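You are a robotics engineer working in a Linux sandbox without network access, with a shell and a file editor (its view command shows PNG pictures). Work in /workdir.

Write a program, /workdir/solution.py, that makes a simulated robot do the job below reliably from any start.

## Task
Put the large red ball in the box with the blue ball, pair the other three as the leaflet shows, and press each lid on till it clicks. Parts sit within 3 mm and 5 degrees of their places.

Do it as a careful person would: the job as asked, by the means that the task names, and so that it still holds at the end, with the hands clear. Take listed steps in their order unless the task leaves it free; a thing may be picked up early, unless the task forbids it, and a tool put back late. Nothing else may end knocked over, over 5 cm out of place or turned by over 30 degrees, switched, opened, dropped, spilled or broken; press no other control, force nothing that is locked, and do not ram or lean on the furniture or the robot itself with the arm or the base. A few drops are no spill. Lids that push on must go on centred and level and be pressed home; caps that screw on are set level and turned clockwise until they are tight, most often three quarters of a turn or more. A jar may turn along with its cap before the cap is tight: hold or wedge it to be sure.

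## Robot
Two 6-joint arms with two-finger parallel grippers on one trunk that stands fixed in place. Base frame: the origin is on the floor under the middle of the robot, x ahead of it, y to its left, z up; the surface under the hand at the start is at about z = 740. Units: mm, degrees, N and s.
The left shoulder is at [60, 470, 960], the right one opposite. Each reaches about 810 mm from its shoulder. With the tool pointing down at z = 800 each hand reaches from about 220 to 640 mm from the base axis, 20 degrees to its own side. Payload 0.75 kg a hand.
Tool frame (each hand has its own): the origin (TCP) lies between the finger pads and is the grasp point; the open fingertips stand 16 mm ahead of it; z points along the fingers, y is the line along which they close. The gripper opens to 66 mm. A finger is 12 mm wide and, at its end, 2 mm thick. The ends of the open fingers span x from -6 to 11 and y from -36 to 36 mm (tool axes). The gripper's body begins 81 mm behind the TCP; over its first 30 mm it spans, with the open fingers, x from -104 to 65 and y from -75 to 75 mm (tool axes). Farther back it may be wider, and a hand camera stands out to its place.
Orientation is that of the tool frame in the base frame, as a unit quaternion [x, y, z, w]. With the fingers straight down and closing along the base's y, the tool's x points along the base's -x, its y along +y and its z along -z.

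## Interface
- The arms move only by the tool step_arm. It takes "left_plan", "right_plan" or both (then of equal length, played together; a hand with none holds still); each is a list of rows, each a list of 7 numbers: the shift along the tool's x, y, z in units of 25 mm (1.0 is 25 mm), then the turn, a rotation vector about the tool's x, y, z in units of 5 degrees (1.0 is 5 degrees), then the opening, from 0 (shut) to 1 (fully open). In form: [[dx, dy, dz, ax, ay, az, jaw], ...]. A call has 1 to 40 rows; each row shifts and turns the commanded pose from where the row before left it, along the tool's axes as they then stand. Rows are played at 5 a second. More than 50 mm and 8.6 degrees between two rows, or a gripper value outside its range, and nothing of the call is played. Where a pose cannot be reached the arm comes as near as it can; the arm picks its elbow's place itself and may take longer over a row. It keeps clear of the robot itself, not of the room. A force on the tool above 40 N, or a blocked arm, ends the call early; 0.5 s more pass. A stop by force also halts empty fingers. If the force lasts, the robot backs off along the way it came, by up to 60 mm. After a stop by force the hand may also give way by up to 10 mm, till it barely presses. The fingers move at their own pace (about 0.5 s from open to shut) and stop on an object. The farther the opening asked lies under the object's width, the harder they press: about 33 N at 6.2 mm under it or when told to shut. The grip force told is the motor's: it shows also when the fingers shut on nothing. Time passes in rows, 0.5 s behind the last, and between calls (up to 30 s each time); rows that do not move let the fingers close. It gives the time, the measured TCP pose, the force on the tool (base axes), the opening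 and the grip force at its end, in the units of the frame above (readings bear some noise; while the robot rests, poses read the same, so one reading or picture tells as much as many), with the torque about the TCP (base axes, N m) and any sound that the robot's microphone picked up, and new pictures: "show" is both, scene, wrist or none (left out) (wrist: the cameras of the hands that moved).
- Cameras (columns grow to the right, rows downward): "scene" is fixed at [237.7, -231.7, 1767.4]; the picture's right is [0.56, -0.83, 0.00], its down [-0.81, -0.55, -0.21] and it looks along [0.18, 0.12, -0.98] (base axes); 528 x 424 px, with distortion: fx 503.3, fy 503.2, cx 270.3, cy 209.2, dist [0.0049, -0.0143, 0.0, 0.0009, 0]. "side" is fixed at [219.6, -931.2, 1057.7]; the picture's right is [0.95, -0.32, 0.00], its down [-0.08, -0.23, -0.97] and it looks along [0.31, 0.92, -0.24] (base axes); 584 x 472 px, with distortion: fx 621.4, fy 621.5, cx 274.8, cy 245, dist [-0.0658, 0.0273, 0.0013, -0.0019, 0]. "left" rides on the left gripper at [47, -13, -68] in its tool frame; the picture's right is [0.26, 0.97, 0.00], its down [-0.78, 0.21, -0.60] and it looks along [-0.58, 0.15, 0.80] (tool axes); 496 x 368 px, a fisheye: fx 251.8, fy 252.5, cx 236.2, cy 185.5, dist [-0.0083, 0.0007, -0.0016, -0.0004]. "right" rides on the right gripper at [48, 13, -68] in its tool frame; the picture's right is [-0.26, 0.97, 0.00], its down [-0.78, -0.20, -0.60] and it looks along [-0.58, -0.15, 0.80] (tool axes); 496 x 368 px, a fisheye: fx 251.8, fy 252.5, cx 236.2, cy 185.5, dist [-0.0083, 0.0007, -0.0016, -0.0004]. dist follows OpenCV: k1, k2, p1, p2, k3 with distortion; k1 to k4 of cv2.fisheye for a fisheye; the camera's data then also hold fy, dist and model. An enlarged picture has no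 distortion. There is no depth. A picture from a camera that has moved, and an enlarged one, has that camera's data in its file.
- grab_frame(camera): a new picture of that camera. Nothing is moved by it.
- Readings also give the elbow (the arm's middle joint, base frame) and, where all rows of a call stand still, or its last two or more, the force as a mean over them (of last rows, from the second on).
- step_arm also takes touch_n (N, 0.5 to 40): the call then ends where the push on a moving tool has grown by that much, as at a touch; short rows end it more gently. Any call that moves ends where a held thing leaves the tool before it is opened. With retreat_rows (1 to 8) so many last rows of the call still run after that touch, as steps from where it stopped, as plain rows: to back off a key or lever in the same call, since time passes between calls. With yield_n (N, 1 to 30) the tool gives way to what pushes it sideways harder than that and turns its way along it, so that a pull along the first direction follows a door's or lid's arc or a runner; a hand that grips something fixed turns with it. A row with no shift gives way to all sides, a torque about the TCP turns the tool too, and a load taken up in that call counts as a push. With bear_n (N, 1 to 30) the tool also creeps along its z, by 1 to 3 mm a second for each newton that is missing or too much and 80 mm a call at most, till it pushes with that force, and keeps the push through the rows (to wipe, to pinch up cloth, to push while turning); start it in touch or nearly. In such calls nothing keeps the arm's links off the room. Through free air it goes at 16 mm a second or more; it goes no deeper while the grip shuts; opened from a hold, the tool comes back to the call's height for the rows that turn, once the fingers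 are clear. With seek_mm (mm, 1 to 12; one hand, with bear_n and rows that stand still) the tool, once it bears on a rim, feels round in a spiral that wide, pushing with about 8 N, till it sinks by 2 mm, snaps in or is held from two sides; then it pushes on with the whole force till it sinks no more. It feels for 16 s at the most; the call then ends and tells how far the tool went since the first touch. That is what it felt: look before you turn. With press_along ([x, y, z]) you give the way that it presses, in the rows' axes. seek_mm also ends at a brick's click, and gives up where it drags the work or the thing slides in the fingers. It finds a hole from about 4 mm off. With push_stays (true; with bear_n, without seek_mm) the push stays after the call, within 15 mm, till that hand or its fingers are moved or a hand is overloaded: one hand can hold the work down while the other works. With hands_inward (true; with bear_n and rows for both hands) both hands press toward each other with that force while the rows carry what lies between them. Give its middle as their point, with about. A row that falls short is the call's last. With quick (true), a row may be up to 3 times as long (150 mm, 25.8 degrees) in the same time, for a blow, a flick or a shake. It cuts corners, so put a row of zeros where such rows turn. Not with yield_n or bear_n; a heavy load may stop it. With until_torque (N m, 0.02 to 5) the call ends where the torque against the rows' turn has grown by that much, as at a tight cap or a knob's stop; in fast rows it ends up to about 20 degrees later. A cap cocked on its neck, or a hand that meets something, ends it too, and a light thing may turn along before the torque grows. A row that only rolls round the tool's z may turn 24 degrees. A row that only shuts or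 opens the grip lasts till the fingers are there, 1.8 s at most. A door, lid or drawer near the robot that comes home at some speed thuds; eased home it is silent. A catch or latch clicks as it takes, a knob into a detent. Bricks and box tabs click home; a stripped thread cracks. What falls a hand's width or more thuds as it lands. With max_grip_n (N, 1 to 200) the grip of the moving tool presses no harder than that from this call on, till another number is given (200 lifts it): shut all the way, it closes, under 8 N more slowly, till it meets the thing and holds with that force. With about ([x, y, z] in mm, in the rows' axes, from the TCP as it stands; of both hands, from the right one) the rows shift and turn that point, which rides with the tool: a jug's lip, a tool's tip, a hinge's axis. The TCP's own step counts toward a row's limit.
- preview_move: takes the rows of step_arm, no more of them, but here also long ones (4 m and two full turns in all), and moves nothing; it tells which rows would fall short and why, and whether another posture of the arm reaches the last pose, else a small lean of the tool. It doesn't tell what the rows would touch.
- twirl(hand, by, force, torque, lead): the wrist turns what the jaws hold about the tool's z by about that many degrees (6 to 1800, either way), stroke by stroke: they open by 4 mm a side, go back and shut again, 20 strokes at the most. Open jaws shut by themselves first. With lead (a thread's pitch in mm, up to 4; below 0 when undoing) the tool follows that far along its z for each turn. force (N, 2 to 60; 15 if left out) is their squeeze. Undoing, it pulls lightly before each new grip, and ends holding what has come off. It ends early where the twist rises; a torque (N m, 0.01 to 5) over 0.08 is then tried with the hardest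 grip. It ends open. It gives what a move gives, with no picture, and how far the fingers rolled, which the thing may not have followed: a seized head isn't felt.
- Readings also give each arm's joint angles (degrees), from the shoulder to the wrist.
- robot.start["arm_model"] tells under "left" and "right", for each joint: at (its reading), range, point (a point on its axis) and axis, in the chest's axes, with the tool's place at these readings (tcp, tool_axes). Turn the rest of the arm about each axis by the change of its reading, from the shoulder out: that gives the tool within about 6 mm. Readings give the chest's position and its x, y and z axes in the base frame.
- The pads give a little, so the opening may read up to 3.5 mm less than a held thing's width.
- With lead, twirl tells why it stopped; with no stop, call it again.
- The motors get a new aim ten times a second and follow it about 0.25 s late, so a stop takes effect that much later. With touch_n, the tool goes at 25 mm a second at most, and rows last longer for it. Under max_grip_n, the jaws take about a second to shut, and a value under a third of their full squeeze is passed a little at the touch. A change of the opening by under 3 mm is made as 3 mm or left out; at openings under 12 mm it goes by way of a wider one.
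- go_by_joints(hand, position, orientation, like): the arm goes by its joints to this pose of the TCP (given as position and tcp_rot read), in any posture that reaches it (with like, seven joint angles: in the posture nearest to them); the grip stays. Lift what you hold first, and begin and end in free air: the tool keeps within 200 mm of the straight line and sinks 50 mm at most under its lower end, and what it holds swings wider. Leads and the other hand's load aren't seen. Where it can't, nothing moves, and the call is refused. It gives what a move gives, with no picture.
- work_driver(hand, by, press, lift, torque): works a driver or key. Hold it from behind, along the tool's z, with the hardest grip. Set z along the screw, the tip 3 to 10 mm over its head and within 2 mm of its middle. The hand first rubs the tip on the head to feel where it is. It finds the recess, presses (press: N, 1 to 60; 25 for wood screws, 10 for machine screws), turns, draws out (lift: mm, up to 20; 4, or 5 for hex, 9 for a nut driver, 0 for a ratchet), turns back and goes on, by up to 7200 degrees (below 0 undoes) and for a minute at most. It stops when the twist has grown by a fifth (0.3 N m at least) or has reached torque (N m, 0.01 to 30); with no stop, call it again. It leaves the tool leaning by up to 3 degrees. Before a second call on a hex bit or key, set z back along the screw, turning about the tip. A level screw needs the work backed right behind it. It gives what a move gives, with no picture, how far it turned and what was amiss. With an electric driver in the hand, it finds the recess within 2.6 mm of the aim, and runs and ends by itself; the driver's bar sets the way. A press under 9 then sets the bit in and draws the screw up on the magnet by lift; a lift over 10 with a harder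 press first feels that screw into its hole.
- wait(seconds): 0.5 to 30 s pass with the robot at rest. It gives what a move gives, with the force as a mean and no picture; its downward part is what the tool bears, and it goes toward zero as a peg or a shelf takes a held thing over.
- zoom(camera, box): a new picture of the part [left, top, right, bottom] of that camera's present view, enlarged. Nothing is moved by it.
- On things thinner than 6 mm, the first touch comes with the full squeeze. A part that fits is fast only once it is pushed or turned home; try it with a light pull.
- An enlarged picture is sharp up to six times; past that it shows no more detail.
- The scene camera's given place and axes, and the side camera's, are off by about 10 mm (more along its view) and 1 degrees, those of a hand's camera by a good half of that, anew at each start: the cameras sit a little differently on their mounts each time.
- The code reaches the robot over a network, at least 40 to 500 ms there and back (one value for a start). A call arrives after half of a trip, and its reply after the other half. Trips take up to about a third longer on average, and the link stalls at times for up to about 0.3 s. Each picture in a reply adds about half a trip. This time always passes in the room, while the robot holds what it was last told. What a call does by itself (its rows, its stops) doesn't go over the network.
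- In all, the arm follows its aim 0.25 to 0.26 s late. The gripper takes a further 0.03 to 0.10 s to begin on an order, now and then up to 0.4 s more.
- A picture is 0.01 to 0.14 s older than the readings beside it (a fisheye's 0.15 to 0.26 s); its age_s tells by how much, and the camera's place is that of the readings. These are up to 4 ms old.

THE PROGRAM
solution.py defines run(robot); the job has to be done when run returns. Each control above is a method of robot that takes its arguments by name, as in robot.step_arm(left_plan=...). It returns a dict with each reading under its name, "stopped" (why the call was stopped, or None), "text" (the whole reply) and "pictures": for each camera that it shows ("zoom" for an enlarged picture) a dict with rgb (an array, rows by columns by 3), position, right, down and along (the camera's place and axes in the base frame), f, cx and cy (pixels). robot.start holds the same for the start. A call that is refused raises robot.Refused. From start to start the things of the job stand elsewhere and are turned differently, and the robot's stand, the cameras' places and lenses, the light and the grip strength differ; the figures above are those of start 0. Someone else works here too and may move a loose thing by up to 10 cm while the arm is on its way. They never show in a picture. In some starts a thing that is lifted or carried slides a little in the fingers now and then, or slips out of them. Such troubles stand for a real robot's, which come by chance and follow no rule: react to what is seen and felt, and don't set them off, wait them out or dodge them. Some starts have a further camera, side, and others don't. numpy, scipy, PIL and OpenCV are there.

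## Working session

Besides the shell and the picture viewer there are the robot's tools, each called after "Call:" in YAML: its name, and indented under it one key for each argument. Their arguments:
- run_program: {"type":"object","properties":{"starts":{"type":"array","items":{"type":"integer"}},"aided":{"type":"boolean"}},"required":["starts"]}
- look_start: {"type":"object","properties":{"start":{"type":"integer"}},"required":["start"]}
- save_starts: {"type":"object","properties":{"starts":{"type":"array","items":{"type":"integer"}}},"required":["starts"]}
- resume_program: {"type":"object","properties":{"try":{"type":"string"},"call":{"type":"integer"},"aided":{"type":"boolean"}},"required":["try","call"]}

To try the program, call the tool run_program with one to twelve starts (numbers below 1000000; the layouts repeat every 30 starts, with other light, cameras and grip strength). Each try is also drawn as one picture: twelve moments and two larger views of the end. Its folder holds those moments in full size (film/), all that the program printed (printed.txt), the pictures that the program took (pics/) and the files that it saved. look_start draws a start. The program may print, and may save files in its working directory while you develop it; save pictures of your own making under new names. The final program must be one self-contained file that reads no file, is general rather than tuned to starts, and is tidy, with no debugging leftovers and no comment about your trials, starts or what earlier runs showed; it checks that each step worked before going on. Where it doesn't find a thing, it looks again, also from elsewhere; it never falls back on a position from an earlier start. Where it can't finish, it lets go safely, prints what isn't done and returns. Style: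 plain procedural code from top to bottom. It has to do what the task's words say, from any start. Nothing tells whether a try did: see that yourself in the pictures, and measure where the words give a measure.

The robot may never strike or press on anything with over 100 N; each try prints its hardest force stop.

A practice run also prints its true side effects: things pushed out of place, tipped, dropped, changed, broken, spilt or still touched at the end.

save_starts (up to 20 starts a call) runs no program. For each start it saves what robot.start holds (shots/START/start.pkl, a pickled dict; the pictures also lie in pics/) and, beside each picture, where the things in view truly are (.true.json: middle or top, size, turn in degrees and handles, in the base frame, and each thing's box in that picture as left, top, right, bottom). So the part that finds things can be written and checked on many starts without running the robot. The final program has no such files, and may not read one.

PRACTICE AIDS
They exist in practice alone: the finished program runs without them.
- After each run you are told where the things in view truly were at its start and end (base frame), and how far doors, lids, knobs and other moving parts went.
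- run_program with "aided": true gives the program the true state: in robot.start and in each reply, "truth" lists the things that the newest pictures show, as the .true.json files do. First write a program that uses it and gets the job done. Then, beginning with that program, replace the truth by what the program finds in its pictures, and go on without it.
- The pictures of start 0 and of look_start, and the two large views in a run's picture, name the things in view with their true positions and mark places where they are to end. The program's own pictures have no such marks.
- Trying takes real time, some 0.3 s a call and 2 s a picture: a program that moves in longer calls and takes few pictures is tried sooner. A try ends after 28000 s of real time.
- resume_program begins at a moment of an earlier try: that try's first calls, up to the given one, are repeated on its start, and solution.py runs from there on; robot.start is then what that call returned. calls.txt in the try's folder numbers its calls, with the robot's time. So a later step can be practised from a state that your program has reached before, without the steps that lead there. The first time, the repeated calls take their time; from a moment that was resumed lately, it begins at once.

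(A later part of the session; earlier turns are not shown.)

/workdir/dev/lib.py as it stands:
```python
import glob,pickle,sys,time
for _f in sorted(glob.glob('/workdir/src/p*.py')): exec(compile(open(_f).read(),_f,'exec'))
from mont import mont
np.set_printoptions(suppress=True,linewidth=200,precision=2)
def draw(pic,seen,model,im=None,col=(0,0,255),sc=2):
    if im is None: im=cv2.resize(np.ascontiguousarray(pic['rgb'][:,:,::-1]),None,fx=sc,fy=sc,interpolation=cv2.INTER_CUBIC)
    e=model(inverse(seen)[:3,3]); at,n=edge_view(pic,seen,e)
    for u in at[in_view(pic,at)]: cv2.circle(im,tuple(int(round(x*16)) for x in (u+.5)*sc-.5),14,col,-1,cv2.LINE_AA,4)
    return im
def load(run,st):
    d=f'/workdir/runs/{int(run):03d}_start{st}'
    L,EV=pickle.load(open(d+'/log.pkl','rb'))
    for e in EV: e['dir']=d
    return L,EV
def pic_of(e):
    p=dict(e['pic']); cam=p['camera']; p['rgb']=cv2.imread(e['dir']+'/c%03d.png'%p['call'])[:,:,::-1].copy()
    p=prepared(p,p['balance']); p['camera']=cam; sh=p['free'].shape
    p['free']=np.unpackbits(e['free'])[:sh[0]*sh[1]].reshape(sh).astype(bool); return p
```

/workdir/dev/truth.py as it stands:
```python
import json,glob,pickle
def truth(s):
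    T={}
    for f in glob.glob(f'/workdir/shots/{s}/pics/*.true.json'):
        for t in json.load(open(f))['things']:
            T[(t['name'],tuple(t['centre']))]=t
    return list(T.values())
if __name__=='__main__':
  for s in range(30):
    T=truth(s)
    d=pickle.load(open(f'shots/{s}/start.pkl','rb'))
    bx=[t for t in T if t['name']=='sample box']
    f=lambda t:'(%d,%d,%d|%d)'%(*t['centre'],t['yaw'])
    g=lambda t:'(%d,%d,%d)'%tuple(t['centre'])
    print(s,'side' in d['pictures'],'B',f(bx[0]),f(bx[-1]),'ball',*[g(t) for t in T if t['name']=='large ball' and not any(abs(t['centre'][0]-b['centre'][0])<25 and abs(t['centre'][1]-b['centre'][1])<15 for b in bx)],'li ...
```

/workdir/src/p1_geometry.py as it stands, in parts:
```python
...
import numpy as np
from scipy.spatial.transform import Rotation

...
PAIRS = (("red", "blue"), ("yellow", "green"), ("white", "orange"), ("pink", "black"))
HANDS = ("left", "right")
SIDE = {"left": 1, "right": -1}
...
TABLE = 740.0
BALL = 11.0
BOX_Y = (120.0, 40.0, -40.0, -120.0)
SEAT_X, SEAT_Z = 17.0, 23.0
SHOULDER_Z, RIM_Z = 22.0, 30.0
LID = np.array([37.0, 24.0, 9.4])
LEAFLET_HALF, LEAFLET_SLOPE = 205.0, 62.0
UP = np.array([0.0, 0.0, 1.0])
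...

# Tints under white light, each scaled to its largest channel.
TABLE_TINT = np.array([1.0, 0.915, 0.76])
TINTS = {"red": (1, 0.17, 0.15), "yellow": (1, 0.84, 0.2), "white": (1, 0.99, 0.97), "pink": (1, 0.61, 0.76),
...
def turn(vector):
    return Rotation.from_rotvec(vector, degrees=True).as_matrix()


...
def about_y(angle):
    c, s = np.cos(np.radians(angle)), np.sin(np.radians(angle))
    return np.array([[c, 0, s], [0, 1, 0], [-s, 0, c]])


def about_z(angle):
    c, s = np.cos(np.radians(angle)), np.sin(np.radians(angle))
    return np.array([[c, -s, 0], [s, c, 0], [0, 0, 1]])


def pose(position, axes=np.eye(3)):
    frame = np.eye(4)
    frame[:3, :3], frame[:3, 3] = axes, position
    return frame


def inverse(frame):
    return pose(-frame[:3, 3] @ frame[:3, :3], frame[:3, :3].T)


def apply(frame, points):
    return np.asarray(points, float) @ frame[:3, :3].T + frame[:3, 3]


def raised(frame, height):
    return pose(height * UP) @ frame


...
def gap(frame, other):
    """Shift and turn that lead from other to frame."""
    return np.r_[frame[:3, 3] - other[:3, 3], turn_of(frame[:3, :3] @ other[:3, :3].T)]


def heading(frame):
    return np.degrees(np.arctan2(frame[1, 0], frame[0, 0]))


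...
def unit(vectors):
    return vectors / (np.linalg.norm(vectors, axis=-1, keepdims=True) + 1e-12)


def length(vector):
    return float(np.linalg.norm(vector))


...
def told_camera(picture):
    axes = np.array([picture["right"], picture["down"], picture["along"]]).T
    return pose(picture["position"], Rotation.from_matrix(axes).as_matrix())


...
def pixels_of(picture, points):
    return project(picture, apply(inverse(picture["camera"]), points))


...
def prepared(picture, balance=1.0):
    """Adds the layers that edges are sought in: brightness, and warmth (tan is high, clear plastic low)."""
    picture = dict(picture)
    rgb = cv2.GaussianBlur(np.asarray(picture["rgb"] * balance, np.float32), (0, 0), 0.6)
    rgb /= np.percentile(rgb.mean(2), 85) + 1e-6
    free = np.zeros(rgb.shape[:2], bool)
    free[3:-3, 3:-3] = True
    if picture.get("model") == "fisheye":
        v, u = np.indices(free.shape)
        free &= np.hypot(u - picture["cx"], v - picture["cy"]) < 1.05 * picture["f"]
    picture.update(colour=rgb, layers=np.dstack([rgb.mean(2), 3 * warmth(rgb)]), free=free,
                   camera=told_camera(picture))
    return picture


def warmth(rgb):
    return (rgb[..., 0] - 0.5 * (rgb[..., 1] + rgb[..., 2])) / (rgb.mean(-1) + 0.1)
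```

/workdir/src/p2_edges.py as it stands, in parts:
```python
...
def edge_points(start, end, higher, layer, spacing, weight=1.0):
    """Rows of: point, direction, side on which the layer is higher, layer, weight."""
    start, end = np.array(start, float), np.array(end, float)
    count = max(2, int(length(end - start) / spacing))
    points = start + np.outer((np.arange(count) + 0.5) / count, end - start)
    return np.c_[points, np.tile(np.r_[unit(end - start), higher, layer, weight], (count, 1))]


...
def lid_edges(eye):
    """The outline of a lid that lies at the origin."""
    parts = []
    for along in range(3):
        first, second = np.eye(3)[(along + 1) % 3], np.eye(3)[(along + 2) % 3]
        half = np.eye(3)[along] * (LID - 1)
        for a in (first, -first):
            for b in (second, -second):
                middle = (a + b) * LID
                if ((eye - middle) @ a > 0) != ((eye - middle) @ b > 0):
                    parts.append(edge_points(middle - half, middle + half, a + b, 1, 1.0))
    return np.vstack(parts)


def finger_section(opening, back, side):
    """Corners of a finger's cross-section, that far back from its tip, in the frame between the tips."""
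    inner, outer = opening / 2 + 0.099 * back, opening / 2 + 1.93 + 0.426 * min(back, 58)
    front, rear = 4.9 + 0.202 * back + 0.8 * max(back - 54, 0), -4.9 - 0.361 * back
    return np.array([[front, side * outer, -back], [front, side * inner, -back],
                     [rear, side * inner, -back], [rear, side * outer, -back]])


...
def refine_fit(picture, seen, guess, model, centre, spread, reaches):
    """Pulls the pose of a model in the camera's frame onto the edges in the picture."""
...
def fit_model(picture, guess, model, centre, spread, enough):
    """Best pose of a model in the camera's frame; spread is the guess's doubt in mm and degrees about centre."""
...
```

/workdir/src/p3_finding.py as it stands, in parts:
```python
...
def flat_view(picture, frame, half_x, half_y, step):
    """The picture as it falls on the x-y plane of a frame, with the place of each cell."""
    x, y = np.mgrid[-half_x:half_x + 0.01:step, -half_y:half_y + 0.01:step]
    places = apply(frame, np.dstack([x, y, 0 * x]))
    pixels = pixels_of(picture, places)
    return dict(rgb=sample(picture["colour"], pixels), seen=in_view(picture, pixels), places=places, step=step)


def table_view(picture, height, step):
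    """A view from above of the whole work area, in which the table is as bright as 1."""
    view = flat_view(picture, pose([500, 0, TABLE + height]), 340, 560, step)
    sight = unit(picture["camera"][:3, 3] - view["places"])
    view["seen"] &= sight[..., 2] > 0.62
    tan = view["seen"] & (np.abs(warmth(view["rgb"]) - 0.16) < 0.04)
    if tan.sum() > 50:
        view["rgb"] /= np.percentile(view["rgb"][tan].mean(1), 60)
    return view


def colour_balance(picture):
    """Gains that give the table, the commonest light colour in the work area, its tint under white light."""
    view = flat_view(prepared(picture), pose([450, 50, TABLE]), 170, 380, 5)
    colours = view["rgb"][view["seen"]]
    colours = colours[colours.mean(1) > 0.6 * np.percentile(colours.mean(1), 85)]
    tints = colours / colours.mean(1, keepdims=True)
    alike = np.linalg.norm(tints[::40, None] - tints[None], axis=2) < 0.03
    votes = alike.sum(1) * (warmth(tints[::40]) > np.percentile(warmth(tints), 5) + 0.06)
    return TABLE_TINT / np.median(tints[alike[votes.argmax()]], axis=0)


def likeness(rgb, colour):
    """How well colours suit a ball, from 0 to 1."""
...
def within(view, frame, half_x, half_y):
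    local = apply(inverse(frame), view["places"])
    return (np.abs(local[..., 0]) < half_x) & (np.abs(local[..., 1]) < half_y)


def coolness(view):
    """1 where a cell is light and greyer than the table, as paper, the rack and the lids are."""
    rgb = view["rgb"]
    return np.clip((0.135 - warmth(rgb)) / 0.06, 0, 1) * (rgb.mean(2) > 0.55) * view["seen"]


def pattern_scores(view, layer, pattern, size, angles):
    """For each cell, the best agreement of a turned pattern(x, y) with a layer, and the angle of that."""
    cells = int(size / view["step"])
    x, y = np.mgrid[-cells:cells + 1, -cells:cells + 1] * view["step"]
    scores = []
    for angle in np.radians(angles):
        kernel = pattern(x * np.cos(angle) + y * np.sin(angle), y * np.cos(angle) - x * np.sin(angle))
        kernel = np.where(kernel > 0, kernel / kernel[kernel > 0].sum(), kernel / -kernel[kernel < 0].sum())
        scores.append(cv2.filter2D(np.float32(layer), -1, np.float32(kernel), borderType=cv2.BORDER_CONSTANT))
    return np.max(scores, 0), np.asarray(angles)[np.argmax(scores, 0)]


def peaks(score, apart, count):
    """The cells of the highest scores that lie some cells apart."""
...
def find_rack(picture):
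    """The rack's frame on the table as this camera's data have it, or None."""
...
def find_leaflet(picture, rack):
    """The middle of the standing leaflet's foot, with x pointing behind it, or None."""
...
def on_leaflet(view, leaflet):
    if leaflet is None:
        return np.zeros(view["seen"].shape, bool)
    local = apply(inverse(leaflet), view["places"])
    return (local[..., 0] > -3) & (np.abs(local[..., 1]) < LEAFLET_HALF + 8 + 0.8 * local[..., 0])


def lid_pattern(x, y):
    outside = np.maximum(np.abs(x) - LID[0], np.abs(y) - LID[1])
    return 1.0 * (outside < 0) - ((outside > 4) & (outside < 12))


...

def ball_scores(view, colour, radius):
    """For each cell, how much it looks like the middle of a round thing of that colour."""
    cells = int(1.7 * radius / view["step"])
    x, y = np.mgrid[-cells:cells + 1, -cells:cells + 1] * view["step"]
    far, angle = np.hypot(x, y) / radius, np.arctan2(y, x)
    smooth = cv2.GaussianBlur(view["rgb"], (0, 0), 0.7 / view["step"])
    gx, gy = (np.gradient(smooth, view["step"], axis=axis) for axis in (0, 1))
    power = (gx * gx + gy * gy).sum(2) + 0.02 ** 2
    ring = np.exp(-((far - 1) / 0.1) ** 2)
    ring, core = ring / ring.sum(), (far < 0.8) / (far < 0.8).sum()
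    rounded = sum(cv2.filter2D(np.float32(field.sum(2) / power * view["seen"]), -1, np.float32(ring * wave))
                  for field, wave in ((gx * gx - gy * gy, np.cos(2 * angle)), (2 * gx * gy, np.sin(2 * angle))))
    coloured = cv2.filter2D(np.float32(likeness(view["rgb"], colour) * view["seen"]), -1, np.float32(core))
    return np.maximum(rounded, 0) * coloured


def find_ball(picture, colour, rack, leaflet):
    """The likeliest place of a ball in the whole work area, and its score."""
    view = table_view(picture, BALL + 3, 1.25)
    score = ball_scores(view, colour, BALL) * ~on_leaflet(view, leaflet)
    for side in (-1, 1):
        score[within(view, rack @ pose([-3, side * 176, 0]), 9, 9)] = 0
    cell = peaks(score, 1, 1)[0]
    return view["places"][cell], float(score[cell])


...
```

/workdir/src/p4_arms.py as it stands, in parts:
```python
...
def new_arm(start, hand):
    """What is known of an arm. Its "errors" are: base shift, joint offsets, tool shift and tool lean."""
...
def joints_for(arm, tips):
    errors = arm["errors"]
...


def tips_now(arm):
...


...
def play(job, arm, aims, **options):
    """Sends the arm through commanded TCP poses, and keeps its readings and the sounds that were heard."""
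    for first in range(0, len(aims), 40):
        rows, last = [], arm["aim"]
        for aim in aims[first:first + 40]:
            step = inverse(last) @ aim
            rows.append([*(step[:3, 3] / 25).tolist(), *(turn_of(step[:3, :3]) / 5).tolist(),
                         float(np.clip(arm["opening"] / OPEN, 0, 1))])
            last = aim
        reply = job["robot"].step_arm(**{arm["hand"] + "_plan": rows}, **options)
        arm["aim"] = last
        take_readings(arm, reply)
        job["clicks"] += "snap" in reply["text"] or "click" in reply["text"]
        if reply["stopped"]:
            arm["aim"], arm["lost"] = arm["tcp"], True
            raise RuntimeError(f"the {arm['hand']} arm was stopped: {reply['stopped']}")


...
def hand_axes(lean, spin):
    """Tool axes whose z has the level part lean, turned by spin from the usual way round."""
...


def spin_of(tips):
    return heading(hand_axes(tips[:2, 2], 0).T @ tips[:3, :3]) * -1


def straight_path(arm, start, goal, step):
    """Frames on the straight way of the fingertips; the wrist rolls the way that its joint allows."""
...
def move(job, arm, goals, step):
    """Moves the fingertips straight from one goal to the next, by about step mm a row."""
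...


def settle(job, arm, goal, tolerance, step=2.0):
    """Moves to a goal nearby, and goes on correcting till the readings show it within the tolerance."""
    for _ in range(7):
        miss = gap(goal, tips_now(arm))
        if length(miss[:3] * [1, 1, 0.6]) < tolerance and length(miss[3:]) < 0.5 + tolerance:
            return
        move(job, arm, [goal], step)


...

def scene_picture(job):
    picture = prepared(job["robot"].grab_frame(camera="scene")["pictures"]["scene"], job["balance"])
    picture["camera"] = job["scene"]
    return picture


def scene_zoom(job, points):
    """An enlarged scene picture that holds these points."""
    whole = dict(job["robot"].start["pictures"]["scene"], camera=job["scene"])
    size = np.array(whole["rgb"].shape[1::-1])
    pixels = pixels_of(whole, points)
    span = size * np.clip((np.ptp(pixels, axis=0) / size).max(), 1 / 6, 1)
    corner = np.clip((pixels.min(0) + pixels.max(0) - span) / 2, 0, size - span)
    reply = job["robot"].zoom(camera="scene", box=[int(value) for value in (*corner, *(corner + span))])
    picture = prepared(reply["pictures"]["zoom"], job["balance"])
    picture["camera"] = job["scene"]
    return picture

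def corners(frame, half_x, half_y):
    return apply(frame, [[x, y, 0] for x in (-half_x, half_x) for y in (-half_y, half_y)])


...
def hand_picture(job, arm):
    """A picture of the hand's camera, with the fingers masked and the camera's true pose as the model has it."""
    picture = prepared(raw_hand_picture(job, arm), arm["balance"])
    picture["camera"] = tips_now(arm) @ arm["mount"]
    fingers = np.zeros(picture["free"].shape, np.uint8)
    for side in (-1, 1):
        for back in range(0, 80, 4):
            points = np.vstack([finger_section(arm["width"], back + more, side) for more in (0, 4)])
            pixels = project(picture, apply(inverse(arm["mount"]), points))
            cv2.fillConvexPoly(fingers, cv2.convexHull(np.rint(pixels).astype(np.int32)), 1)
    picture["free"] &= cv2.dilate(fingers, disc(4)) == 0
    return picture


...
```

```bash
cd /workdir && python3 - <<'E'
s=open('src/p3_finding.py').read()
def swap(s,a,b,new):
    i=s.index(a); j=s.index(b,i+1) if b else len(s); return s[:i]+new+s[j:]
s=swap(s,"def table_view","def colour_balance",'''def table_view(picture, height, step):
    """A view from above of the whole work area, in which the table's brightness is 1 and its warmth 0."""
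    view = flat_view(picture, pose([500, 0, TABLE + height]), 340, 560, step)
    view["seen"] &= unit(picture["camera"][:3, 3] - view["places"])[..., 2] > 0.62
    tan = view["seen"] & (np.abs(warmth(view["rgb"]) - 0.17) < 0.06)
    if tan.sum() > 50:
        view["rgb"] /= np.percentile(view["rgb"][tan].mean(1), 60)
    view["warmth"] = warmth(view["rgb"])
    view["warmth"] -= np.median(view["warmth"][tan]) if tan.sum() > 50 else 0.16
    return view


''')
s=swap(s,"def coolness","def pattern_scores",'''def coolness(view):
    """1 where a cell is light and greyer than the table, as paper and the lids are; 0.5 where that can't be told."""
    known = view["seen"] & (view["rgb"].mean(2) > 0.35)
    return np.where(known, np.clip((-view["warmth"] - 0.025) / 0.045, 0, 1), 0.5)


''')
s=swap(s,"def lid_pattern","def ball_scores",'''def find_boxed_colours(picture, rack):
    """For each colour that lies in a box at the start, the number of its box."""
    names = [boxed for _, boxed in PAIRS]
    patches = [flat_view(picture, rack @ pose([SEAT_X, y, SEAT_Z]), 6, 6, 1.0)["rgb"] for y in BOX_Y]
    suits = np.array([[likeness(patch, name).mean() for patch in patches] for name in names])
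    return dict(zip(names, linear_sum_assignment(-suits)[1].tolist()))


def lid_pattern(x, y):
    outside = np.maximum(np.abs(x) - LID[0], np.abs(y) - LID[1])
    return 1.0 * (outside < 0) - ((outside > 4) & (outside < 12))


def fit_lid(picture, guess, spread):
    """A lid's frame near the guess, and the share of its outline that was found."""
    fit = fit_model(picture, inverse(picture["camera"]) @ guess, lid_edges, (0, 0, 0), spread, 0.85)
    return picture["camera"] @ fit["seen"], fit["share"] * (fit["count"] > 70)


def find_lids(picture, rack, leaflet, covered):
    """Frames of the lids that are not pressed on yet, the plainest first."""
    view = table_view(picture, LID[2], 2.0)
    plate = rack @ pose([-12.5, 0, 0])
    on_rack = within(view, plate, 65, 168)
    if (on_rack & view["seen"]).any():
        view["warmth"][on_rack] -= np.percentile(view["warmth"][on_rack & view["seen"]], 65)
    layer = coolness(view) * ~on_leaflet(view, leaflet)
    for box in covered:
        layer[within(view, rack @ pose([0, BOX_Y[box], 0]), LID[0] + 10, LID[1] + 10)] = 0
    score, angle = pattern_scores(view, layer, lid_pattern, 62, np.arange(-90, 90, 6))
    lids = []
    for cell in peaks(score, 22, 6):
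        if score[cell] > 0.5:
            lid, share = fit_lid(picture, pose(view["places"][cell], about_z(angle[cell])), (3, 3, 0.5, 0.1, 0.1, 4))
            if share > 0.5 and score[cell] + share > 1.2:
                lids.append(lid)
    return lids


def find_spots(picture, half_x, half_y, angles):
    """Frames on the bare table, between the arms, that have room for a thing of this size."""
    view = table_view(picture, 0, 4.0)
    bare = view["seen"] & (np.abs(cv2.blur(view["warmth"], (3, 3))) < 0.04)
    view["places"] = view["places"][::4, ::4]
    between = within(view, pose([400, 0, 0]), 200, 330)
    x, y = np.mgrid[-20:21, -20:21] * view["step"]
    spots = []
    for angle in angles:
        kernel = np.float32((np.abs(np.dstack([x, y, 0 * x]) @ about_z(angle))[..., :2] <= [half_x, half_y]).all(2))
        taken = cv2.filter2D(np.float32(~bare), -1, kernel)[::4, ::4]
        spots += [pose(place, about_z(angle)) for place in view["places"][between & (taken < 1.5)]]
    return spots


''')
s=swap(s,"def find_ball",None,'''def ball_candidates(view, colour, rack, leaflet):
    """The likeliest places of a ball in a view of the whole work area."""
    score = ball_scores(view, colour, BALL) * ~on_leaflet(view, leaflet)
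    for side in (-1, 1):
        score[within(view, rack @ pose([-3, side * 176, 0]), 9, 9)] *= 0.5
    cells = peaks(score, BALL / view["step"], 3)
    return [view["places"][cell] for cell in cells if score[cell] > max(0.1, 0.5 * score[cells[0]])]


def fit_ball(picture, colour, near, reach, depth):
    """A ball's middle, sought up to reach across the line of sight and depth along it, and how plain it is."""
    camera = picture["camera"]
    sight = unit(near - camera[:3, 3])
    across = unit(np.cross(camera[:3, 1], sight))
    axes = np.c_[across, np.cross(sight, across), sight]
    distance = length(near - camera[:3, 3])
    view = flat_view(picture, pose(near, axes), reach + 16, reach + 16, 0.6)
    inside = np.linalg.norm(view["places"] - near, axis=2) <= reach
    top, guess = 0.0, near
    for scale in 1 + np.array([0, -0.75, 0.75, -1.5, 1.5]) * depth / distance:
        score = ball_scores(view, colour, BALL / scale) * inside
        cell = peaks(score, 1, 1)[0]
        if score[cell] > top + 0.02:
            top, guess = float(score[cell]), camera[:3, 3] + scale * (view["places"][cell] - camera[:3, 3])
    seen = inverse(camera) @ pose(guess, axes)
    fit = refine_fit(picture, seen, seen, ball_edges, np.zeros(3), np.array([2, 2, depth, 0.01, 0.01, 0.01]),
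                     (4, 3, 2, 2))
    return (camera @ fit["seen"])[:3, 3], top * (fit["share"] > 0.3)
''')
open('src/p3_finding.py','w').write(s)

s=open('src/p2_edges.py').read()
s=s.replace('''"""The outline of a lid that lies at the origin."""''','''"""The outline and the upper edges of a lid that lies at the origin."""''')
s=s.replace('''                    parts.append(edge_points(middle - half, middle + half, a + b, 1, 1.0))
''','''                    parts.append(edge_points(middle - half, middle + half, a + b, 1, 1.0))
                elif middle[2] > 0:
                    parts.append(edge_points(middle - half, middle + half, a + b - UP, 1, 1.0, 0.4))
''')
open('src/p2_edges.py','w').write(s)

s=open('src/p1_geometry.py').read()
s=s.replace("from scipy.spatial","from scipy.optimize import linear_sum_assignment\nfrom scipy.spatial")
s=s.replace('''
# Tints under''','''PLAN_LIMITS = np.array([[-150, -50, 14, -115, 8, -169], [150, 79, 150, 115, 118, 169]])
PLAN_EASE = np.array([20, 8, 25, 30, 15, 15])

# Planning: the fingertips' height on their way, and the cost of a pose that is at a limit.
CARRY_Z = TABLE + 62
AT_LIMIT = 10.0

# Tints under''')
open('src/p1_geometry.py','w').write(s)

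s=open('src/p4_arms.py').read()
s=s.replace('''        if reply["stopped"]:
            arm["aim"], arm["lost"] = arm["tcp"], True
            raise RuntimeError(f"the {arm['hand']} arm was stopped: {reply['stopped']}")''','''        if reply["stopped"] or "out of reach" in reply["text"]:
            arm["aim"], arm["lost"] = arm["tcp"], True
            raise RuntimeError(f"{arm['hand']} arm: {reply['stopped'] or 'out of reach'}")''')
s=swap(s,"def scene_picture","def corners",'''def scene_picture(job):
    picture = prepared(job["robot"].grab_frame(camera="scene")["pictures"]["scene"], job["balance"])
    return dict(picture, camera=job["scene"], name="scene")


def enlarged(job, picture, points):
    """A new, enlarged picture of the part of a picture that holds these points."""
    size = np.array(picture["free"].shape[::-1])
    pixels = pixels_of(picture, points)
    span = size * np.clip((np.ptp(pixels, axis=0) / size).max(), 1 / 6, 1)
    corner = np.clip((pixels.min(0) + pixels.max(0) - span) / 2, 0, size - span)
    reply = job["robot"].zoom(camera=picture["name"], box=[int(value) for value in (*corner, *(corner + span))])
    return dict(prepared(reply["pictures"]["zoom"], picture["balance"]), camera=picture["camera"])


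''')
s=s.replace('''    picture["camera"] = tips_now(arm) @ arm["mount"]
''','''    picture.update(camera=tips_now(arm) @ arm["mount"], name=arm["hand"])
''')
s=s.replace("return heading(hand_axes(tips[:2, 2], 0).T @ tips[:3, :3]) * -1","return -heading(hand_axes(tips[:2, 2], 0).T @ tips[:3, :3])")
s=s.replace('''    for _ in range(7):
        miss = gap(goal, tips_now(arm))
        if length(miss[:3] * [1, 1, 0.6]) < tolerance and length(miss[3:]) < 0.5 + tolerance:''','''    for _ in range(10):
        miss = gap(goal, tips_now(arm))
        if length(miss[:2]) < tolerance and abs(miss[2]) < 1.2 and length(miss[3:]) < 0.3 + tolerance:''')
open('src/p4_arms.py','w').write(s)
s=open('src/p1_geometry.py').read()
s=s.replace('''                   camera=told_camera(picture))''','''                   camera=told_camera(picture), balance=balance)''')
open('src/p1_geometry.py','w').write(s)
E
cat > src/p5_planning.py <<'E'


# ---------------------------------------------------------------- planning

def seat_of(job, box):
    """Where a loose ball is to lie in a box."""
    return apply(job["rack"], [-SEAT_X, BOX_Y[box], SEAT_Z])


def home_of(job, box):
    """The frame of a lid that is on a box."""
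    return job["rack"] @ pose([0, BOX_Y[box], SHOULDER_Z + LID[2]])


def obstacles(job, spared=None):
    """The blocks that a hand keeps off, as inverse frames and half sizes; the thing at spared is left out."""
    rack = job["rack"]
    blocks = [(pose([0, 0, TABLE - 100]), (2000, 2000, 100)), (pose([0, 0, TABLE]), (190, 2000, 100)),
              (rack @ pose([-12.7, 0, 0]), (62.2, 165, 8))]
    for box, y in enumerate(BOX_Y):
        frame = rack @ pose([0, y, 0])
        blocks += [(frame, (41.5, 28.5, 15)), (frame @ pose([SEAT_X, 0, SEAT_Z]), (9, 9, BALL))]
        for side in (-1, 1):
            blocks += [(frame @ pose([side * 33, 0, 0]), (3, 23, RIM_Z)),
                       (frame @ pose([0, side * 20, 0]), (36, 3, RIM_Z))]
    if job["leaflet"] is not None:
        blocks.append((job["leaflet"] @ pose([0, 0, 0], about_y(-LEAFLET_SLOPE)) @ pose([150, 0, -100]),
                       (190, LEAFLET_HALF + 8, 106)))
    things = [(pose(ball), (10, 10, BALL)) for ball in job["balls"].values()] + [(lid, LID) for lid in job["lids"]]
    blocks += [(home_of(job, box), LID) for box in job["covered"]]
    blocks += [thing for thing in things if spared is None or length(thing[0][:3, 3] - spared) > 15]
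    return np.array([inverse(frame) for frame, _ in blocks]), np.array([half for _, half in blocks], float)


def hand_points(opening):
    """Points on a hand's surface, in the frame between the fingertips."""
    sections = [finger_section(opening, back, side) for back in (0, 6, 14, 25, 40, 58, 75) for side in (-1, 1)]
    fingers = [np.vstack([section, (section[0] + section[3]) / 2]) for section in sections]
    body = (np.mgrid[-38:29:3j, -77:77:7j, -92:-118:2j], np.mgrid[40:63:2j, -28:28:3j, -90:-116:2j],
            np.mgrid[-123:-63:3j, -26:26:3j, -117:-163:2j])
    return np.vstack(fingers + [part.reshape(3, -1).T for part in body])


def reach_cost(arm, tips):
    """Grows toward the joints' limits."""
    joints = joints_for(arm, tips)
    room = np.minimum(joints - PLAN_LIMITS[0], PLAN_LIMITS[1] - joints) / PLAN_EASE
    return AT_LIMIT * (np.maximum(1 - room, 0) ** 4).sum()


def touch_cost(blocks, points, tips):
    """Grows as a part of the hand comes near a block; parts far from the fingertips keep more room."""
    frames, halves = blocks
    local = apply(tips, points) @ frames[:, :3, :3].transpose(0, 2, 1) + frames[:, None, :3, 3]
    room = ((np.abs(local) - halves[:, None]).max(2) + 0.06 * points[:, 2]).min() / 6
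    return AT_LIMIT * max(1 - room, 0) ** 4


def pose_cost(arm, blocks, points, tips):
    """How badly a pose suits a hand that comes down to it from above."""
    cost = max(reach_cost(arm, tips), reach_cost(arm, raised(tips, 50))) + 2 * length(tips[:2, 2]) ** 2
    return cost + touch_cost(blocks, points, tips) if cost < 3 * AT_LIMIT else np.inf


def hand_turns(headings, rolls):
    """Tool axes that lean about the line along which the fingers close, each with the cost of its roll."""
    return [(about_z(angle) @ turn([roll, 0, 0]) @ about_y(180 - lean), abs(roll) / 4)
            for roll in rolls for angle in headings for lean in (0, 12, -12, 22, -22, 30, -30, 38, -37, 45)]


def ball_grasp(job, arm, ball):
    """The cost and the pose of an arm's best grasp of a ball."""
    blocks, points = obstacles(job, ball), hand_points(BALL_OPENING)
    grasps = [(pose(ball + BALL_DEPTH * axes[:, 2], axes), extra)
              for axes, extra in hand_turns(range(0, 360, 15), (0, 15, -15))]
    return min(((pose_cost(arm, blocks, points, tips) + extra, tips) for tips, extra in grasps), key=first)


def ball_release(job, arm, box):
    """The cost and the pose of the best way for an arm to let a ball go into a box."""
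    seat = seat_of(job, box)
    blocks, points = obstacles(job, seat), hand_points(2 * BALL + 4)
    poses = [(pose(seat + fall * UP + BALL_DEPTH * axes[:, 2], axes), fall / 4 - 3)
             for axes, _ in hand_turns(range(0, 360, 15), (0,)) for fall in (12, 16)]
    return min(((pose_cost(arm, blocks, points, tips) + extra, tips) for tips, extra in poses), key=first)


def lid_grips():
    """Frames of the fingertips in a lid's frame, each with what it costs to grip so."""
    return [(pose([offset, 0, 0], axes), extra + abs(offset) / 15)
            for axes, extra in hand_turns((0,), (0, 8, -8, 15, -15)) for offset in (0, -20 * np.sign(axes[0, 2]))]


def lid_hold(arm, blocks, points, lid, grip):
    """The cost and the pose of the better of the two ways round in which a grip holds a lid at a frame."""
    poses = [lid @ pose([0, 0, 0], about_z(angle)) @ grip for angle in (0, 180)]
    return min(((pose_cost(arm, blocks, points, tips), tips) for tips in poses), key=first)


def lid_costs(job, lid, spared):
    """For each hand (row) and grip (column), the cost of holding a lid at this frame."""
    blocks, points = obstacles(job, spared), hand_points(LID_OPENING)
    return np.array([[lid_hold(job["arms"][hand], blocks, points, lid, grip)[0] + extra
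                      for grip, extra in lid_grips()] for hand in HANDS])


def travel(job, arm, goal, step):
    """Takes a hand up, across and down to a goal; where it must, it turns nearer to its own side."""
    now = tips_now(arm)
    start, end = (raised(frame, max(CARRY_Z - frame[2, 3], 0)) for frame in (now, goal))
    middle, inward = (start[:3, 3] + end[:3, 3]) / 2, np.array([400, 200 * SIDE[arm["hand"]], CARRY_Z])
    routes = [[end]] + [[pose(middle + part * (inward - middle), frame[:3, :3]) for frame in (start, end)] + [end]
                        for part in (0.4, 0.7, 1)]
    blocks, points = obstacles(job), hand_points(arm["width"])
    costs = [max(reach_cost(arm, frame) + 3 * touch_cost(blocks, points, raised(frame, -8))
                 for a, b in zip([start] + route, route) for frame in straight_path(arm, a, b, 25)) + 1.5 * rank
             for rank, route in enumerate(routes)]
    for goals, pace in (([start], 8), (routes[np.argmin(costs)], step), ([goal], 8)):
        if length(gap(goals[-1], tips_now(arm))) > 5:
            move(job, arm, goals, pace)
E
python3 - <<'E'
s=open('/workdir/src/p1_geometry.py').read()
s=s.replace('''CARRY_Z = TABLE + 62
''','''CARRY_Z = TABLE + 62
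BALL_OPENING, BALL_DEPTH, LID_OPENING = 34.0, 4.5, 59.0
''')
s=s.replace('''def length(vector):''','''def first(pair):
    return pair[0]


def length(vector):''')
open('/workdir/src/p1_geometry.py','w').write(s)
E
cat > dev/plan1.py <<'E'
import sys; sys.path.insert(0,'/workdir/dev')
exec(open('/workdir/dev/lib.py').read())
from truth import truth
def true_job(s):
    d=pickle.load(open(f'/workdir/shots/{s}/start.pkl','rb'));T=truth(s)
    b=np.array([t['centre'] for t in T if t['name']=='sample box']);rack=pose([b[0,0],b[:,1].max()-120,740])
    leaf=None
    for k in (s,s+30,s+60):
        raw=pickle.load(open(f'/workdir/shots/{k}/start.pkl','rb'))['pictures']['scene'];p=prepared(raw,colour_balance(raw));r=find_rack(p)
        if r is not None and length(gap(r,rack)[:2])<45:
            p['camera']=rack@inverse(r)@p['camera'];leaf=find_leaflet(p,rack)
            if leaf is not None: break
    balls=[np.array(t['centre']) for t in T if t['name']=='large ball' and abs(t['centre'][2]-763)>1]
    lids=[pose([*t['centre'][:2],749.4],about_z(t['yaw']+90)) for t in T if t['name']=='box lid']
    return dict(arms={h:new_arm(d,h) for h in HANDS},rack=rack,leaflet=leaf,balls=dict(enumerate(balls)),lids=lids,covered=set())
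if __name__=='__main__':
  f=lambda v:'%4.1f'%v if v<99 else '  - '
  for s in range(int(sys.argv[1]),int(sys.argv[2])):
    job=true_job(s);t=time.time();A=job['arms']
    g=' '.join('/'.join(f(ball_grasp(job,A[h],b)[0]) for h in HANDS) for b in job['balls'].values())
    r=' '.join('/'.join(f(ball_release(job,A[h],b)[0]) for h in HANDS) for b in range(4)); t1=time.time()
    job['balls']={}
    P=[lid_costs(job,l,l[:3,3]) for l in job['lids']];H=[lid_costs(job,home_of(job,b),None) for b in range(4)]
    M=np.array([[min((p+h).min(),20) for h in H] for p in P]);i,j=linear_sum_assignment(M)
    print(s,job['leaflet'] is not None,'G',g,'R',r,'L',*[f(p.min()) for p in P],'H',*[f(p.min()) for p in H],'M',*map(f,M[i,j]))
  print(t1-t,time.time()-t1)
E
(python3 dev/plan1.py 0 15 > /tmp/a.txt &  python3 dev/plan1.py 15 30 > /tmp/b.txt; wait); cat /tmp/a.txt /tmp/b.txt | sed 's/  */ /g'
```

```text
0 True G - / 0.0 0.0/ 0.0 1.7/ 0.0 0.0/ 0.3 R 1.2/ 1.2 1.2/ 1.2 5.1/ 1.0 - / 1.0 L 0.0 0.0 0.0 0.0 H 0.2 0.1 0.0 0.0 M 0.3 0.0 0.0 0.2
1 True G 0.0/ - 0.0/ - 0.0/ - 0.0/ 0.0 R 1.0/ 5.2 1.2/ 1.2 1.2/ 1.2 3.4/ 1.0 L 0.0 0.0 0.0 0.0 H 0.0 0.1 0.2 0.0 M 0.0 0.2 0.0 0.3
2 True G 0.3/ - 0.0/ - 0.0/ 0.1 0.0/ 0.0 R 1.0/ - 1.0/ - 1.0/ 1.7 1.2/ 1.2 L 0.0 0.0 0.0 0.0 H 0.0 0.0 0.1 0.3 M 0.6 0.0 6.0 4.4
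3 True G - / 0.0 0.0/ 1.3 6.7/ 0.0 0.0/ 0.0 R 1.2/ 1.2 1.2/ 1.2 5.1/ 1.0 - / 1.0 L 0.0 0.0 0.0 1.4 H 0.2 0.1 0.0 0.0 M 0.0 0.0 0.2 2.9
4 True G 0.0/ 0.1 0.0/ - 0.0/ 1.0 0.0/ - R 1.2/ 3.4 1.2/ 1.2 3.4/ 1.2 - / 1.0 L 0.0 0.0 0.0 0.0 H 0.2 1.3 0.2 0.0 M 11.5 0.2 0.0 2.3
5 True G - / 0.0 0.0/ 0.9 - / 0.8 0.3/ 0.0 R 1.2/ 1.2 1.2/ 1.2 5.2/ 1.0 - / 1.0 L 0.0 0.0 0.7 0.0 H 0.2 0.1 0.0 0.0 M 0.3 0.0 1.0 0.0
6 True G 0.0/ 0.4 0.0/ - 0.3/ 0.0 - / 0.0 R 1.0/ 2.0 1.2/ 1.2 2.0/ 1.0 - / 1.0 L 0.0 0.0 0.0 0.0 H 0.0 0.4 0.0 0.0 M 11.7 0.0 0.7 0.0
7 True G - / 4.0 0.0/ 0.0 0.0/ 0.0 0.0/ 0.3 R 1.0/ - 1.2/ 2.0 1.4/ 1.2 - / 1.2 L 0.0 0.0 0.0 0.0 H 0.1 0.3 0.5 0.1 M 0.2 0.2 1.0 20.0
8 True G 0.0/ - 0.1/ 0.0 0.0/ 0.5 0.0/ 2.3 R 1.0/ 2.7 1.0/ 1.2 1.2/ 1.0 2.0/ 1.0 L 0.0 0.0 0.0 0.0 H 0.0 0.0 0.0 0.0 M 0.0 0.0 0.0 0.0
9 True G - / 0.0 0.0/ - 0.0/ - 0.1/ - R 1.0/ 5.2 1.2/ 1.2 1.2/ 1.2 3.4/ 1.0 L 0.0 0.0 0.0 0.0 H 0.0 0.1 0.2 0.0 M 0.0 7.3 0.3 0.0
10 True G 0.0/ - 0.1/ 0.0 0.1/ - 0.0/ - R 1.0/ 5.2 1.2/ 1.2 1.2/ 1.2 3.4/ 1.0 L 0.3 0.0 0.3 0.0 H 0.0 0.1 0.2 0.0 M 0.6 0.0 7.6 0.0
11 True G 0.5/ 0.5 0.0/ - 0.0/ - 0.0/ 8.0 R 1.0/ 1.2 1.2/ 1.2 1.2/ 1.0 4.5/ 1.0 L 0.0 0.0 0.0 0.0 H 0.0 0.1 0.0 0.0 M 0.1 0.2 0.0 0.0
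12 True G 0.0/ 1.4 0.1/ 0.1 0.0/ 0.1 0.0/ - R 1.0/ 2.0 1.2/ 1.2 2.0/ 1.0 - / 1.0 L 0.0 0.0 0.0 0.0 H 0.0 0.4 0.0 0.0 M 0.6 0.0 0.0 0.7
13 True G - / 0.0 0.0/ - 0.0/ 0.0 0.0/ 0.8 R 1.0/ - 1.2/ 2.0 1.4/ 1.2 - / 1.2 L 0.0 0.0 0.0 0.5 H 0.1 0.3 0.5 0.1 M 0.2 5.6 0.2 1.0
14 True G 0.3/ 0.0 0.0/ 0.3 0.1/ 0.0 0.0/ - R 1.0/ 5.2 1.2/ 1.2 1.2/ 1.2 3.4/ 1.0 L 0.0 0.0 0.0 0.0 H 0.0 0.1 0.2 0.0 M 0.0 0.0 7.4 0.3
2.5967791080474854 0.7767436504364014
15 True G 0.1/ 0.0 0.0/ - 10.2/ - - / 3.5 R 1.2/ 1.4 2.0/ 1.2 - / 1.0 - / 1.0 L 0.0 0.0 0.0 0.0 H 0.5 0.3 0.1 0.0 M 0.0 0.2 0.6 10.1
16 True G 0.1/ - 0.0/ - 0.0/ - 0.3/ - R 1.0/ 5.2 1.2/ 1.2 1.2/ 1.2 3.4/ 1.0 L 0.0 9.0 0.0 0.0 H 0.0 0.1 0.2 0.0 M 5.3 11.5 7.6 0.0
17 True G - / 0.1 0.0/ - 0.0/ - 0.3/ - R 1.0/ 2.0 1.2/ 1.2 2.0/ 1.0 - / 1.0 L 31.5 0.0 0.0 0.0 H 0.0 0.4 0.0 0.0 M 20.0 0.2 0.0 0.0
18 True G - / 0.0 0.0/ - 0.0/ 1.7 0.0/ 0.0 R 1.2/ 3.4 1.2/ 1.2 3.4/ 1.2 - / 1.0 L 0.0 0.0 0.0 0.0 H 0.2 1.3 0.2 0.0 M 4.4 0.2 0.0 2.6
19 True G 0.0/ 0.0 0.0/ 0.3 0.0/ 0.3 0.0/ - R 1.0/ 5.1 1.2/ 1.2 1.2/ 1.2 3.4/ 1.0 L 0.0 0.0 0.1 0.0 H 0.0 0.1 0.2 0.0 M 0.0 0.3 0.2 7.2
20 True G 0.1/ - 0.0/ - 0.0/ - 0.0/ - R 1.0/ - 1.0/ - 1.0/ 1.7 1.2/ 1.2 L 0.0 0.0 0.0 5.2 H 0.0 0.0 0.1 0.3 M 0.0 0.7 0.0 9.1
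21 True G 0.0/ 0.0 0.5/ - 0.0/ 0.0 0.0/ - R 1.0/ 5.2 1.2/ 1.2 1.2/ 1.2 3.4/ 1.0 L 0.0 0.0 2.2 0.0 H 0.0 0.1 0.2 0.0 M 0.2 1.0 3.4 0.0
22 True G 0.0/ 0.0 0.0/ - 0.8/ 0.0 0.0/ - R 1.2/ 1.2 1.2/ 1.2 5.1/ 1.0 - / 1.0 L 0.0 0.0 0.0 0.0 H 0.2 0.1 0.0 0.0 M 2.4 0.0 0.2 0.0
23 True G 0.0/ - 0.0/ - 0.1/ 0.0 0.0/ - R 1.0/ - 1.0/ - 1.0/ 1.7 1.2/ 1.2 L 0.0 2.1 0.0 0.0 H 0.0 0.0 0.1 0.3 M 0.0 12.6 0.2 0.6
24 True G 0.0/ - 0.0/ - 0.0/ - 0.0/ - R 1.0/ - 1.2/10.7 1.2/ 1.2 2.1/ 1.2 L 0.0 0.0 13.0 0.0 H 0.0 0.1 0.6 0.3 M 0.0 2.9 17.4 0.6
25 True G - / 0.3 0.0/ 0.5 - / 0.0 0.0/30.9 R 1.0/ 5.2 1.2/ 1.2 1.2/ 1.2 3.4/ 1.0 L 0.0 0.0 0.0 0.0 H 0.0 0.1 0.2 0.0 M 0.0 7.3 0.3 0.0
26 True G 0.0/ - 0.0/ - 0.0/ 0.0 18.3/ - R 1.0/ - 1.2/10.5 1.2/ 1.2 2.1/ 1.2 L 0.0 0.0 0.0 0.0 H 0.0 0.1 0.6 0.3 M 0.0 6.9 1.5 0.6
27 True G 0.0/ - 0.1/ - 0.1/ 0.1 0.0/ 0.5 R 1.0/ - 1.0/ 2.3 1.2/ 1.2 1.2/ 1.1 L 0.0 0.0 0.0 0.0 H 0.0 0.0 0.3 0.1 M 0.0 0.4 0.2 1.4
28 True G - / 0.0 0.0/ 0.8 0.0/ 0.1 0.0/ - R 1.2/ 1.2 1.2/ 1.2 5.2/ 1.0 - / 1.0 L 0.0 0.0 0.0 0.0 H 0.2 0.1 0.0 0.0 M 1.0 0.0 0.2 0.0
29 True G 0.0/ - 0.0/ 0.8 0.0/ - 0.3/ 0.0 R 1.0/ - 1.2/ 2.0 1.4/ 1.2 - / 1.2 L 0.0 0.0 0.0 0.1 H 0.1 0.3 0.5 0.1 M 0.2 0.2 19.8 1.0
2.3876397609710693 0.7066555023193359
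```

```bash
cd /workdir && cat > dev/plan2.py <<'E'
import sys; sys.path.insert(0,'/workdir/dev')
from plan1 import *
def why(job,arm,tips,opening,spared):
    frames,halves=obstacles(job,spared);points=hand_points(opening)
    local = apply(tips, points) @ frames[:, :3, :3].transpose(0, 2, 1) + frames[:, None, :3, 3]
    room=((np.abs(local) - halves[:, None]).max(2) + 0.06 * points[:, 2]);b,p=np.unravel_index(room.argmin(),room.shape)
    print('   ',arm['hand'],'z',tips[:3,2],'q',joints_for(arm,tips).round(),'reach %.1f %.1f'%(reach_cost(arm,tips),reach_cost(arm,raised(tips,50))),'room %.1f'%room.min(),halves[b],points[p].round())
for s,i in ((15,2),(26,3),(7,0)):
    job=true_job(s);b=job['balls'][i];print(s,b,apply(inverse(job['leaflet']),b),heading(job['leaflet']))
    for h in HANDS:
        c,t=ball_grasp(job,job['arms'][h],b)
        if c<99: why(job,job['arms'][h],t,34,b)
for s,i in ((16,1),(17,0),(24,2),(20,3)):
    job=true_job(s);job['balls']={};l=job['lids'][i];print(s,l[:3,3],heading(l),apply(inverse(job['leaflet']),l[:3,3]),heading(job['leaflet']))
    C=lid_costs(job,l,l[:3,3])
    for k in np.argsort(C.ravel())[:3]:
        h,g=np.unravel_index(k,C.shape);arm=job['arms'][HANDS[h]];G=lid_grips()[g][0]
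        print('  %.1f'%C[h,g],G[0,3],G[:3,2],end='');why(job,arm,lid_hold(arm,obstacles(job,l[:3,3]),hand_points(59),l,G)[1],59,l[:3,3])
E
python3 dev/plan2.py
```

```text
15 [641.  48. 751.] [-59.69 210.99  11.  ] -1.0
    left z [ 0.5  -0.5  -0.71] q [-34.  78.  36. -21.  23.  27.] reach 5.5 0.0 room 1.3 [ 3. 23. 30.] [ 20. -44. -58.]
26 [619.  34. 751.] [-71.52  -9.32  11.  ] 9.5
    left z [ 0.53 -0.36 -0.77] q [-39.  76.  37.   7.  27. 146.] reach 2.2 0.0 room -0.2 [2000. 2000.  100.] [ -5. -19.   0.]
7 [608. -59. 751.] [ -57.22 -134.43   11.  ] -17.5
    right z [ 0.31  0.53 -0.79] q [ 32.  75.  39.  30.  36. -48.] reach 0.5 0.0 room 1.7 [ 62.2 165.    8. ] [ 6. 21. -6.]
16 [570.  -37.  749.4] -91.99999999999999 [-96.54 -61.91   9.4 ] 9.5
  9.0 0.0 [-0.5   0.12 -0.86]    right z [ 0.14  0.5  -0.86] q [ 34.  76.  34.  26.  49. 110.] reach 1.5 0.0 room 1.0 [ 62.2 165.    8. ] [ -7. -34.  -6.]
  10.1 0.0 [ 0.5  -0.12 -0.86]    right z [ 0.14  0.5  -0.86] q [ 34.  77.  32.  26.  50. -69.] reach 2.4 0.1 room 0.9 [ 62.2 165.    8. ] [ 6. 34. -6.]
  12.5 -20.0 [ 0.62  0.   -0.79]    right z [ 0.02  0.62 -0.79] q [ 29.  77.  34.  40.  55. -78.] reach 3.5 0.0 room 0.5 [ 3. 23. 30.] [ 13.  48. -40.]
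17 [578.  -30.  749.4] -69.0 [-81.8  -34.47   9.4 ] -8.5
  31.5 -20.0 [ 0.62  0.   -0.79]    left z [ 0.22 -0.57 -0.79] q [-38.  80.  28. -28.  42.  47.] reach 17.2 0.8 room -0.3 [ 9.  9. 11.] [ 13. -48. -40.]
  46.9 20.0 [-0.6  0.  -0.8]    left z [ 0.22 -0.56 -0.8 ] q [ -38.   80.   29.  -28.   42. -133.] reach 13.5 0.4 room -2.0 [ 9.  9. 11.] [-19.  48. -40.]
  55.0 -20.0 [ 0.62  0.11 -0.78]    left z [ 0.32 -0.54 -0.78] q [-40.  76.  36. -22.  33.  47.] reach 1.9 0.0 room -2.9 [ 9.  9. 11.] [ 13. -48. -40.]
24 [ 715.  -180.   749.4] 167.0 [  96.65 -307.01    9.4 ] -4.0
  13.0 -20.0 [ 0.71  0.1  -0.7 ]    right z [ 0.71 -0.06 -0.7 ] q [ 32.  78.  36. -46.  37.  80.] reach 5.8 0.0 room 1.6 [2000. 2000.  100.] [  5. -31.   0.]
  19.7 20.0 [-0.6  -0.11 -0.79]    right z [ 0.61 -0.03 -0.79] q [  31.   80.   29.  -30.   42. -116.] reach 13.9 0.4 room 2.1 [2000. 2000.  100.] [-5. 31.  0.]
  22.2 -20.0 [ 0.62  0.11 -0.78]    right z [ 0.62 -0.03 -0.78] q [ 31.  80.  28. -31.  42.  64.] reach 16.2 0.6 room 2.0 [2000. 2000.  100.] [  5. -31.   0.]
20 [ 624.  -119.   749.4] 86.0 [  14.26 -325.47    9.4 ] -8.5
  5.2 20.0 [-0.5   0.12 -0.86]    right z [ 0.16  0.49 -0.86] q [23. 74. 37. 30. 51. 99.] reach 0.3 0.0 room 2.6 [2000. 2000.  100.] [ -5. -31.   0.]
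  5.3 -20.0 [ 0.5  -0.12 -0.86]    right z [ 0.16  0.49 -0.86] q [ 23.  75.  36.  30.  52. -80.] reach 0.5 0.0 room 2.6 [2000. 2000.  100.] [ 5. 31.  0.]
  6.1 20.0 [-0.6   0.11 -0.79]    right z [ 0.15  0.59 -0.79] q [21. 74. 41. 41. 49. 89.] reach 0.2 0.0 room 2.1 [2000. 2000.  100.] [ -5. -31.   0.]
```

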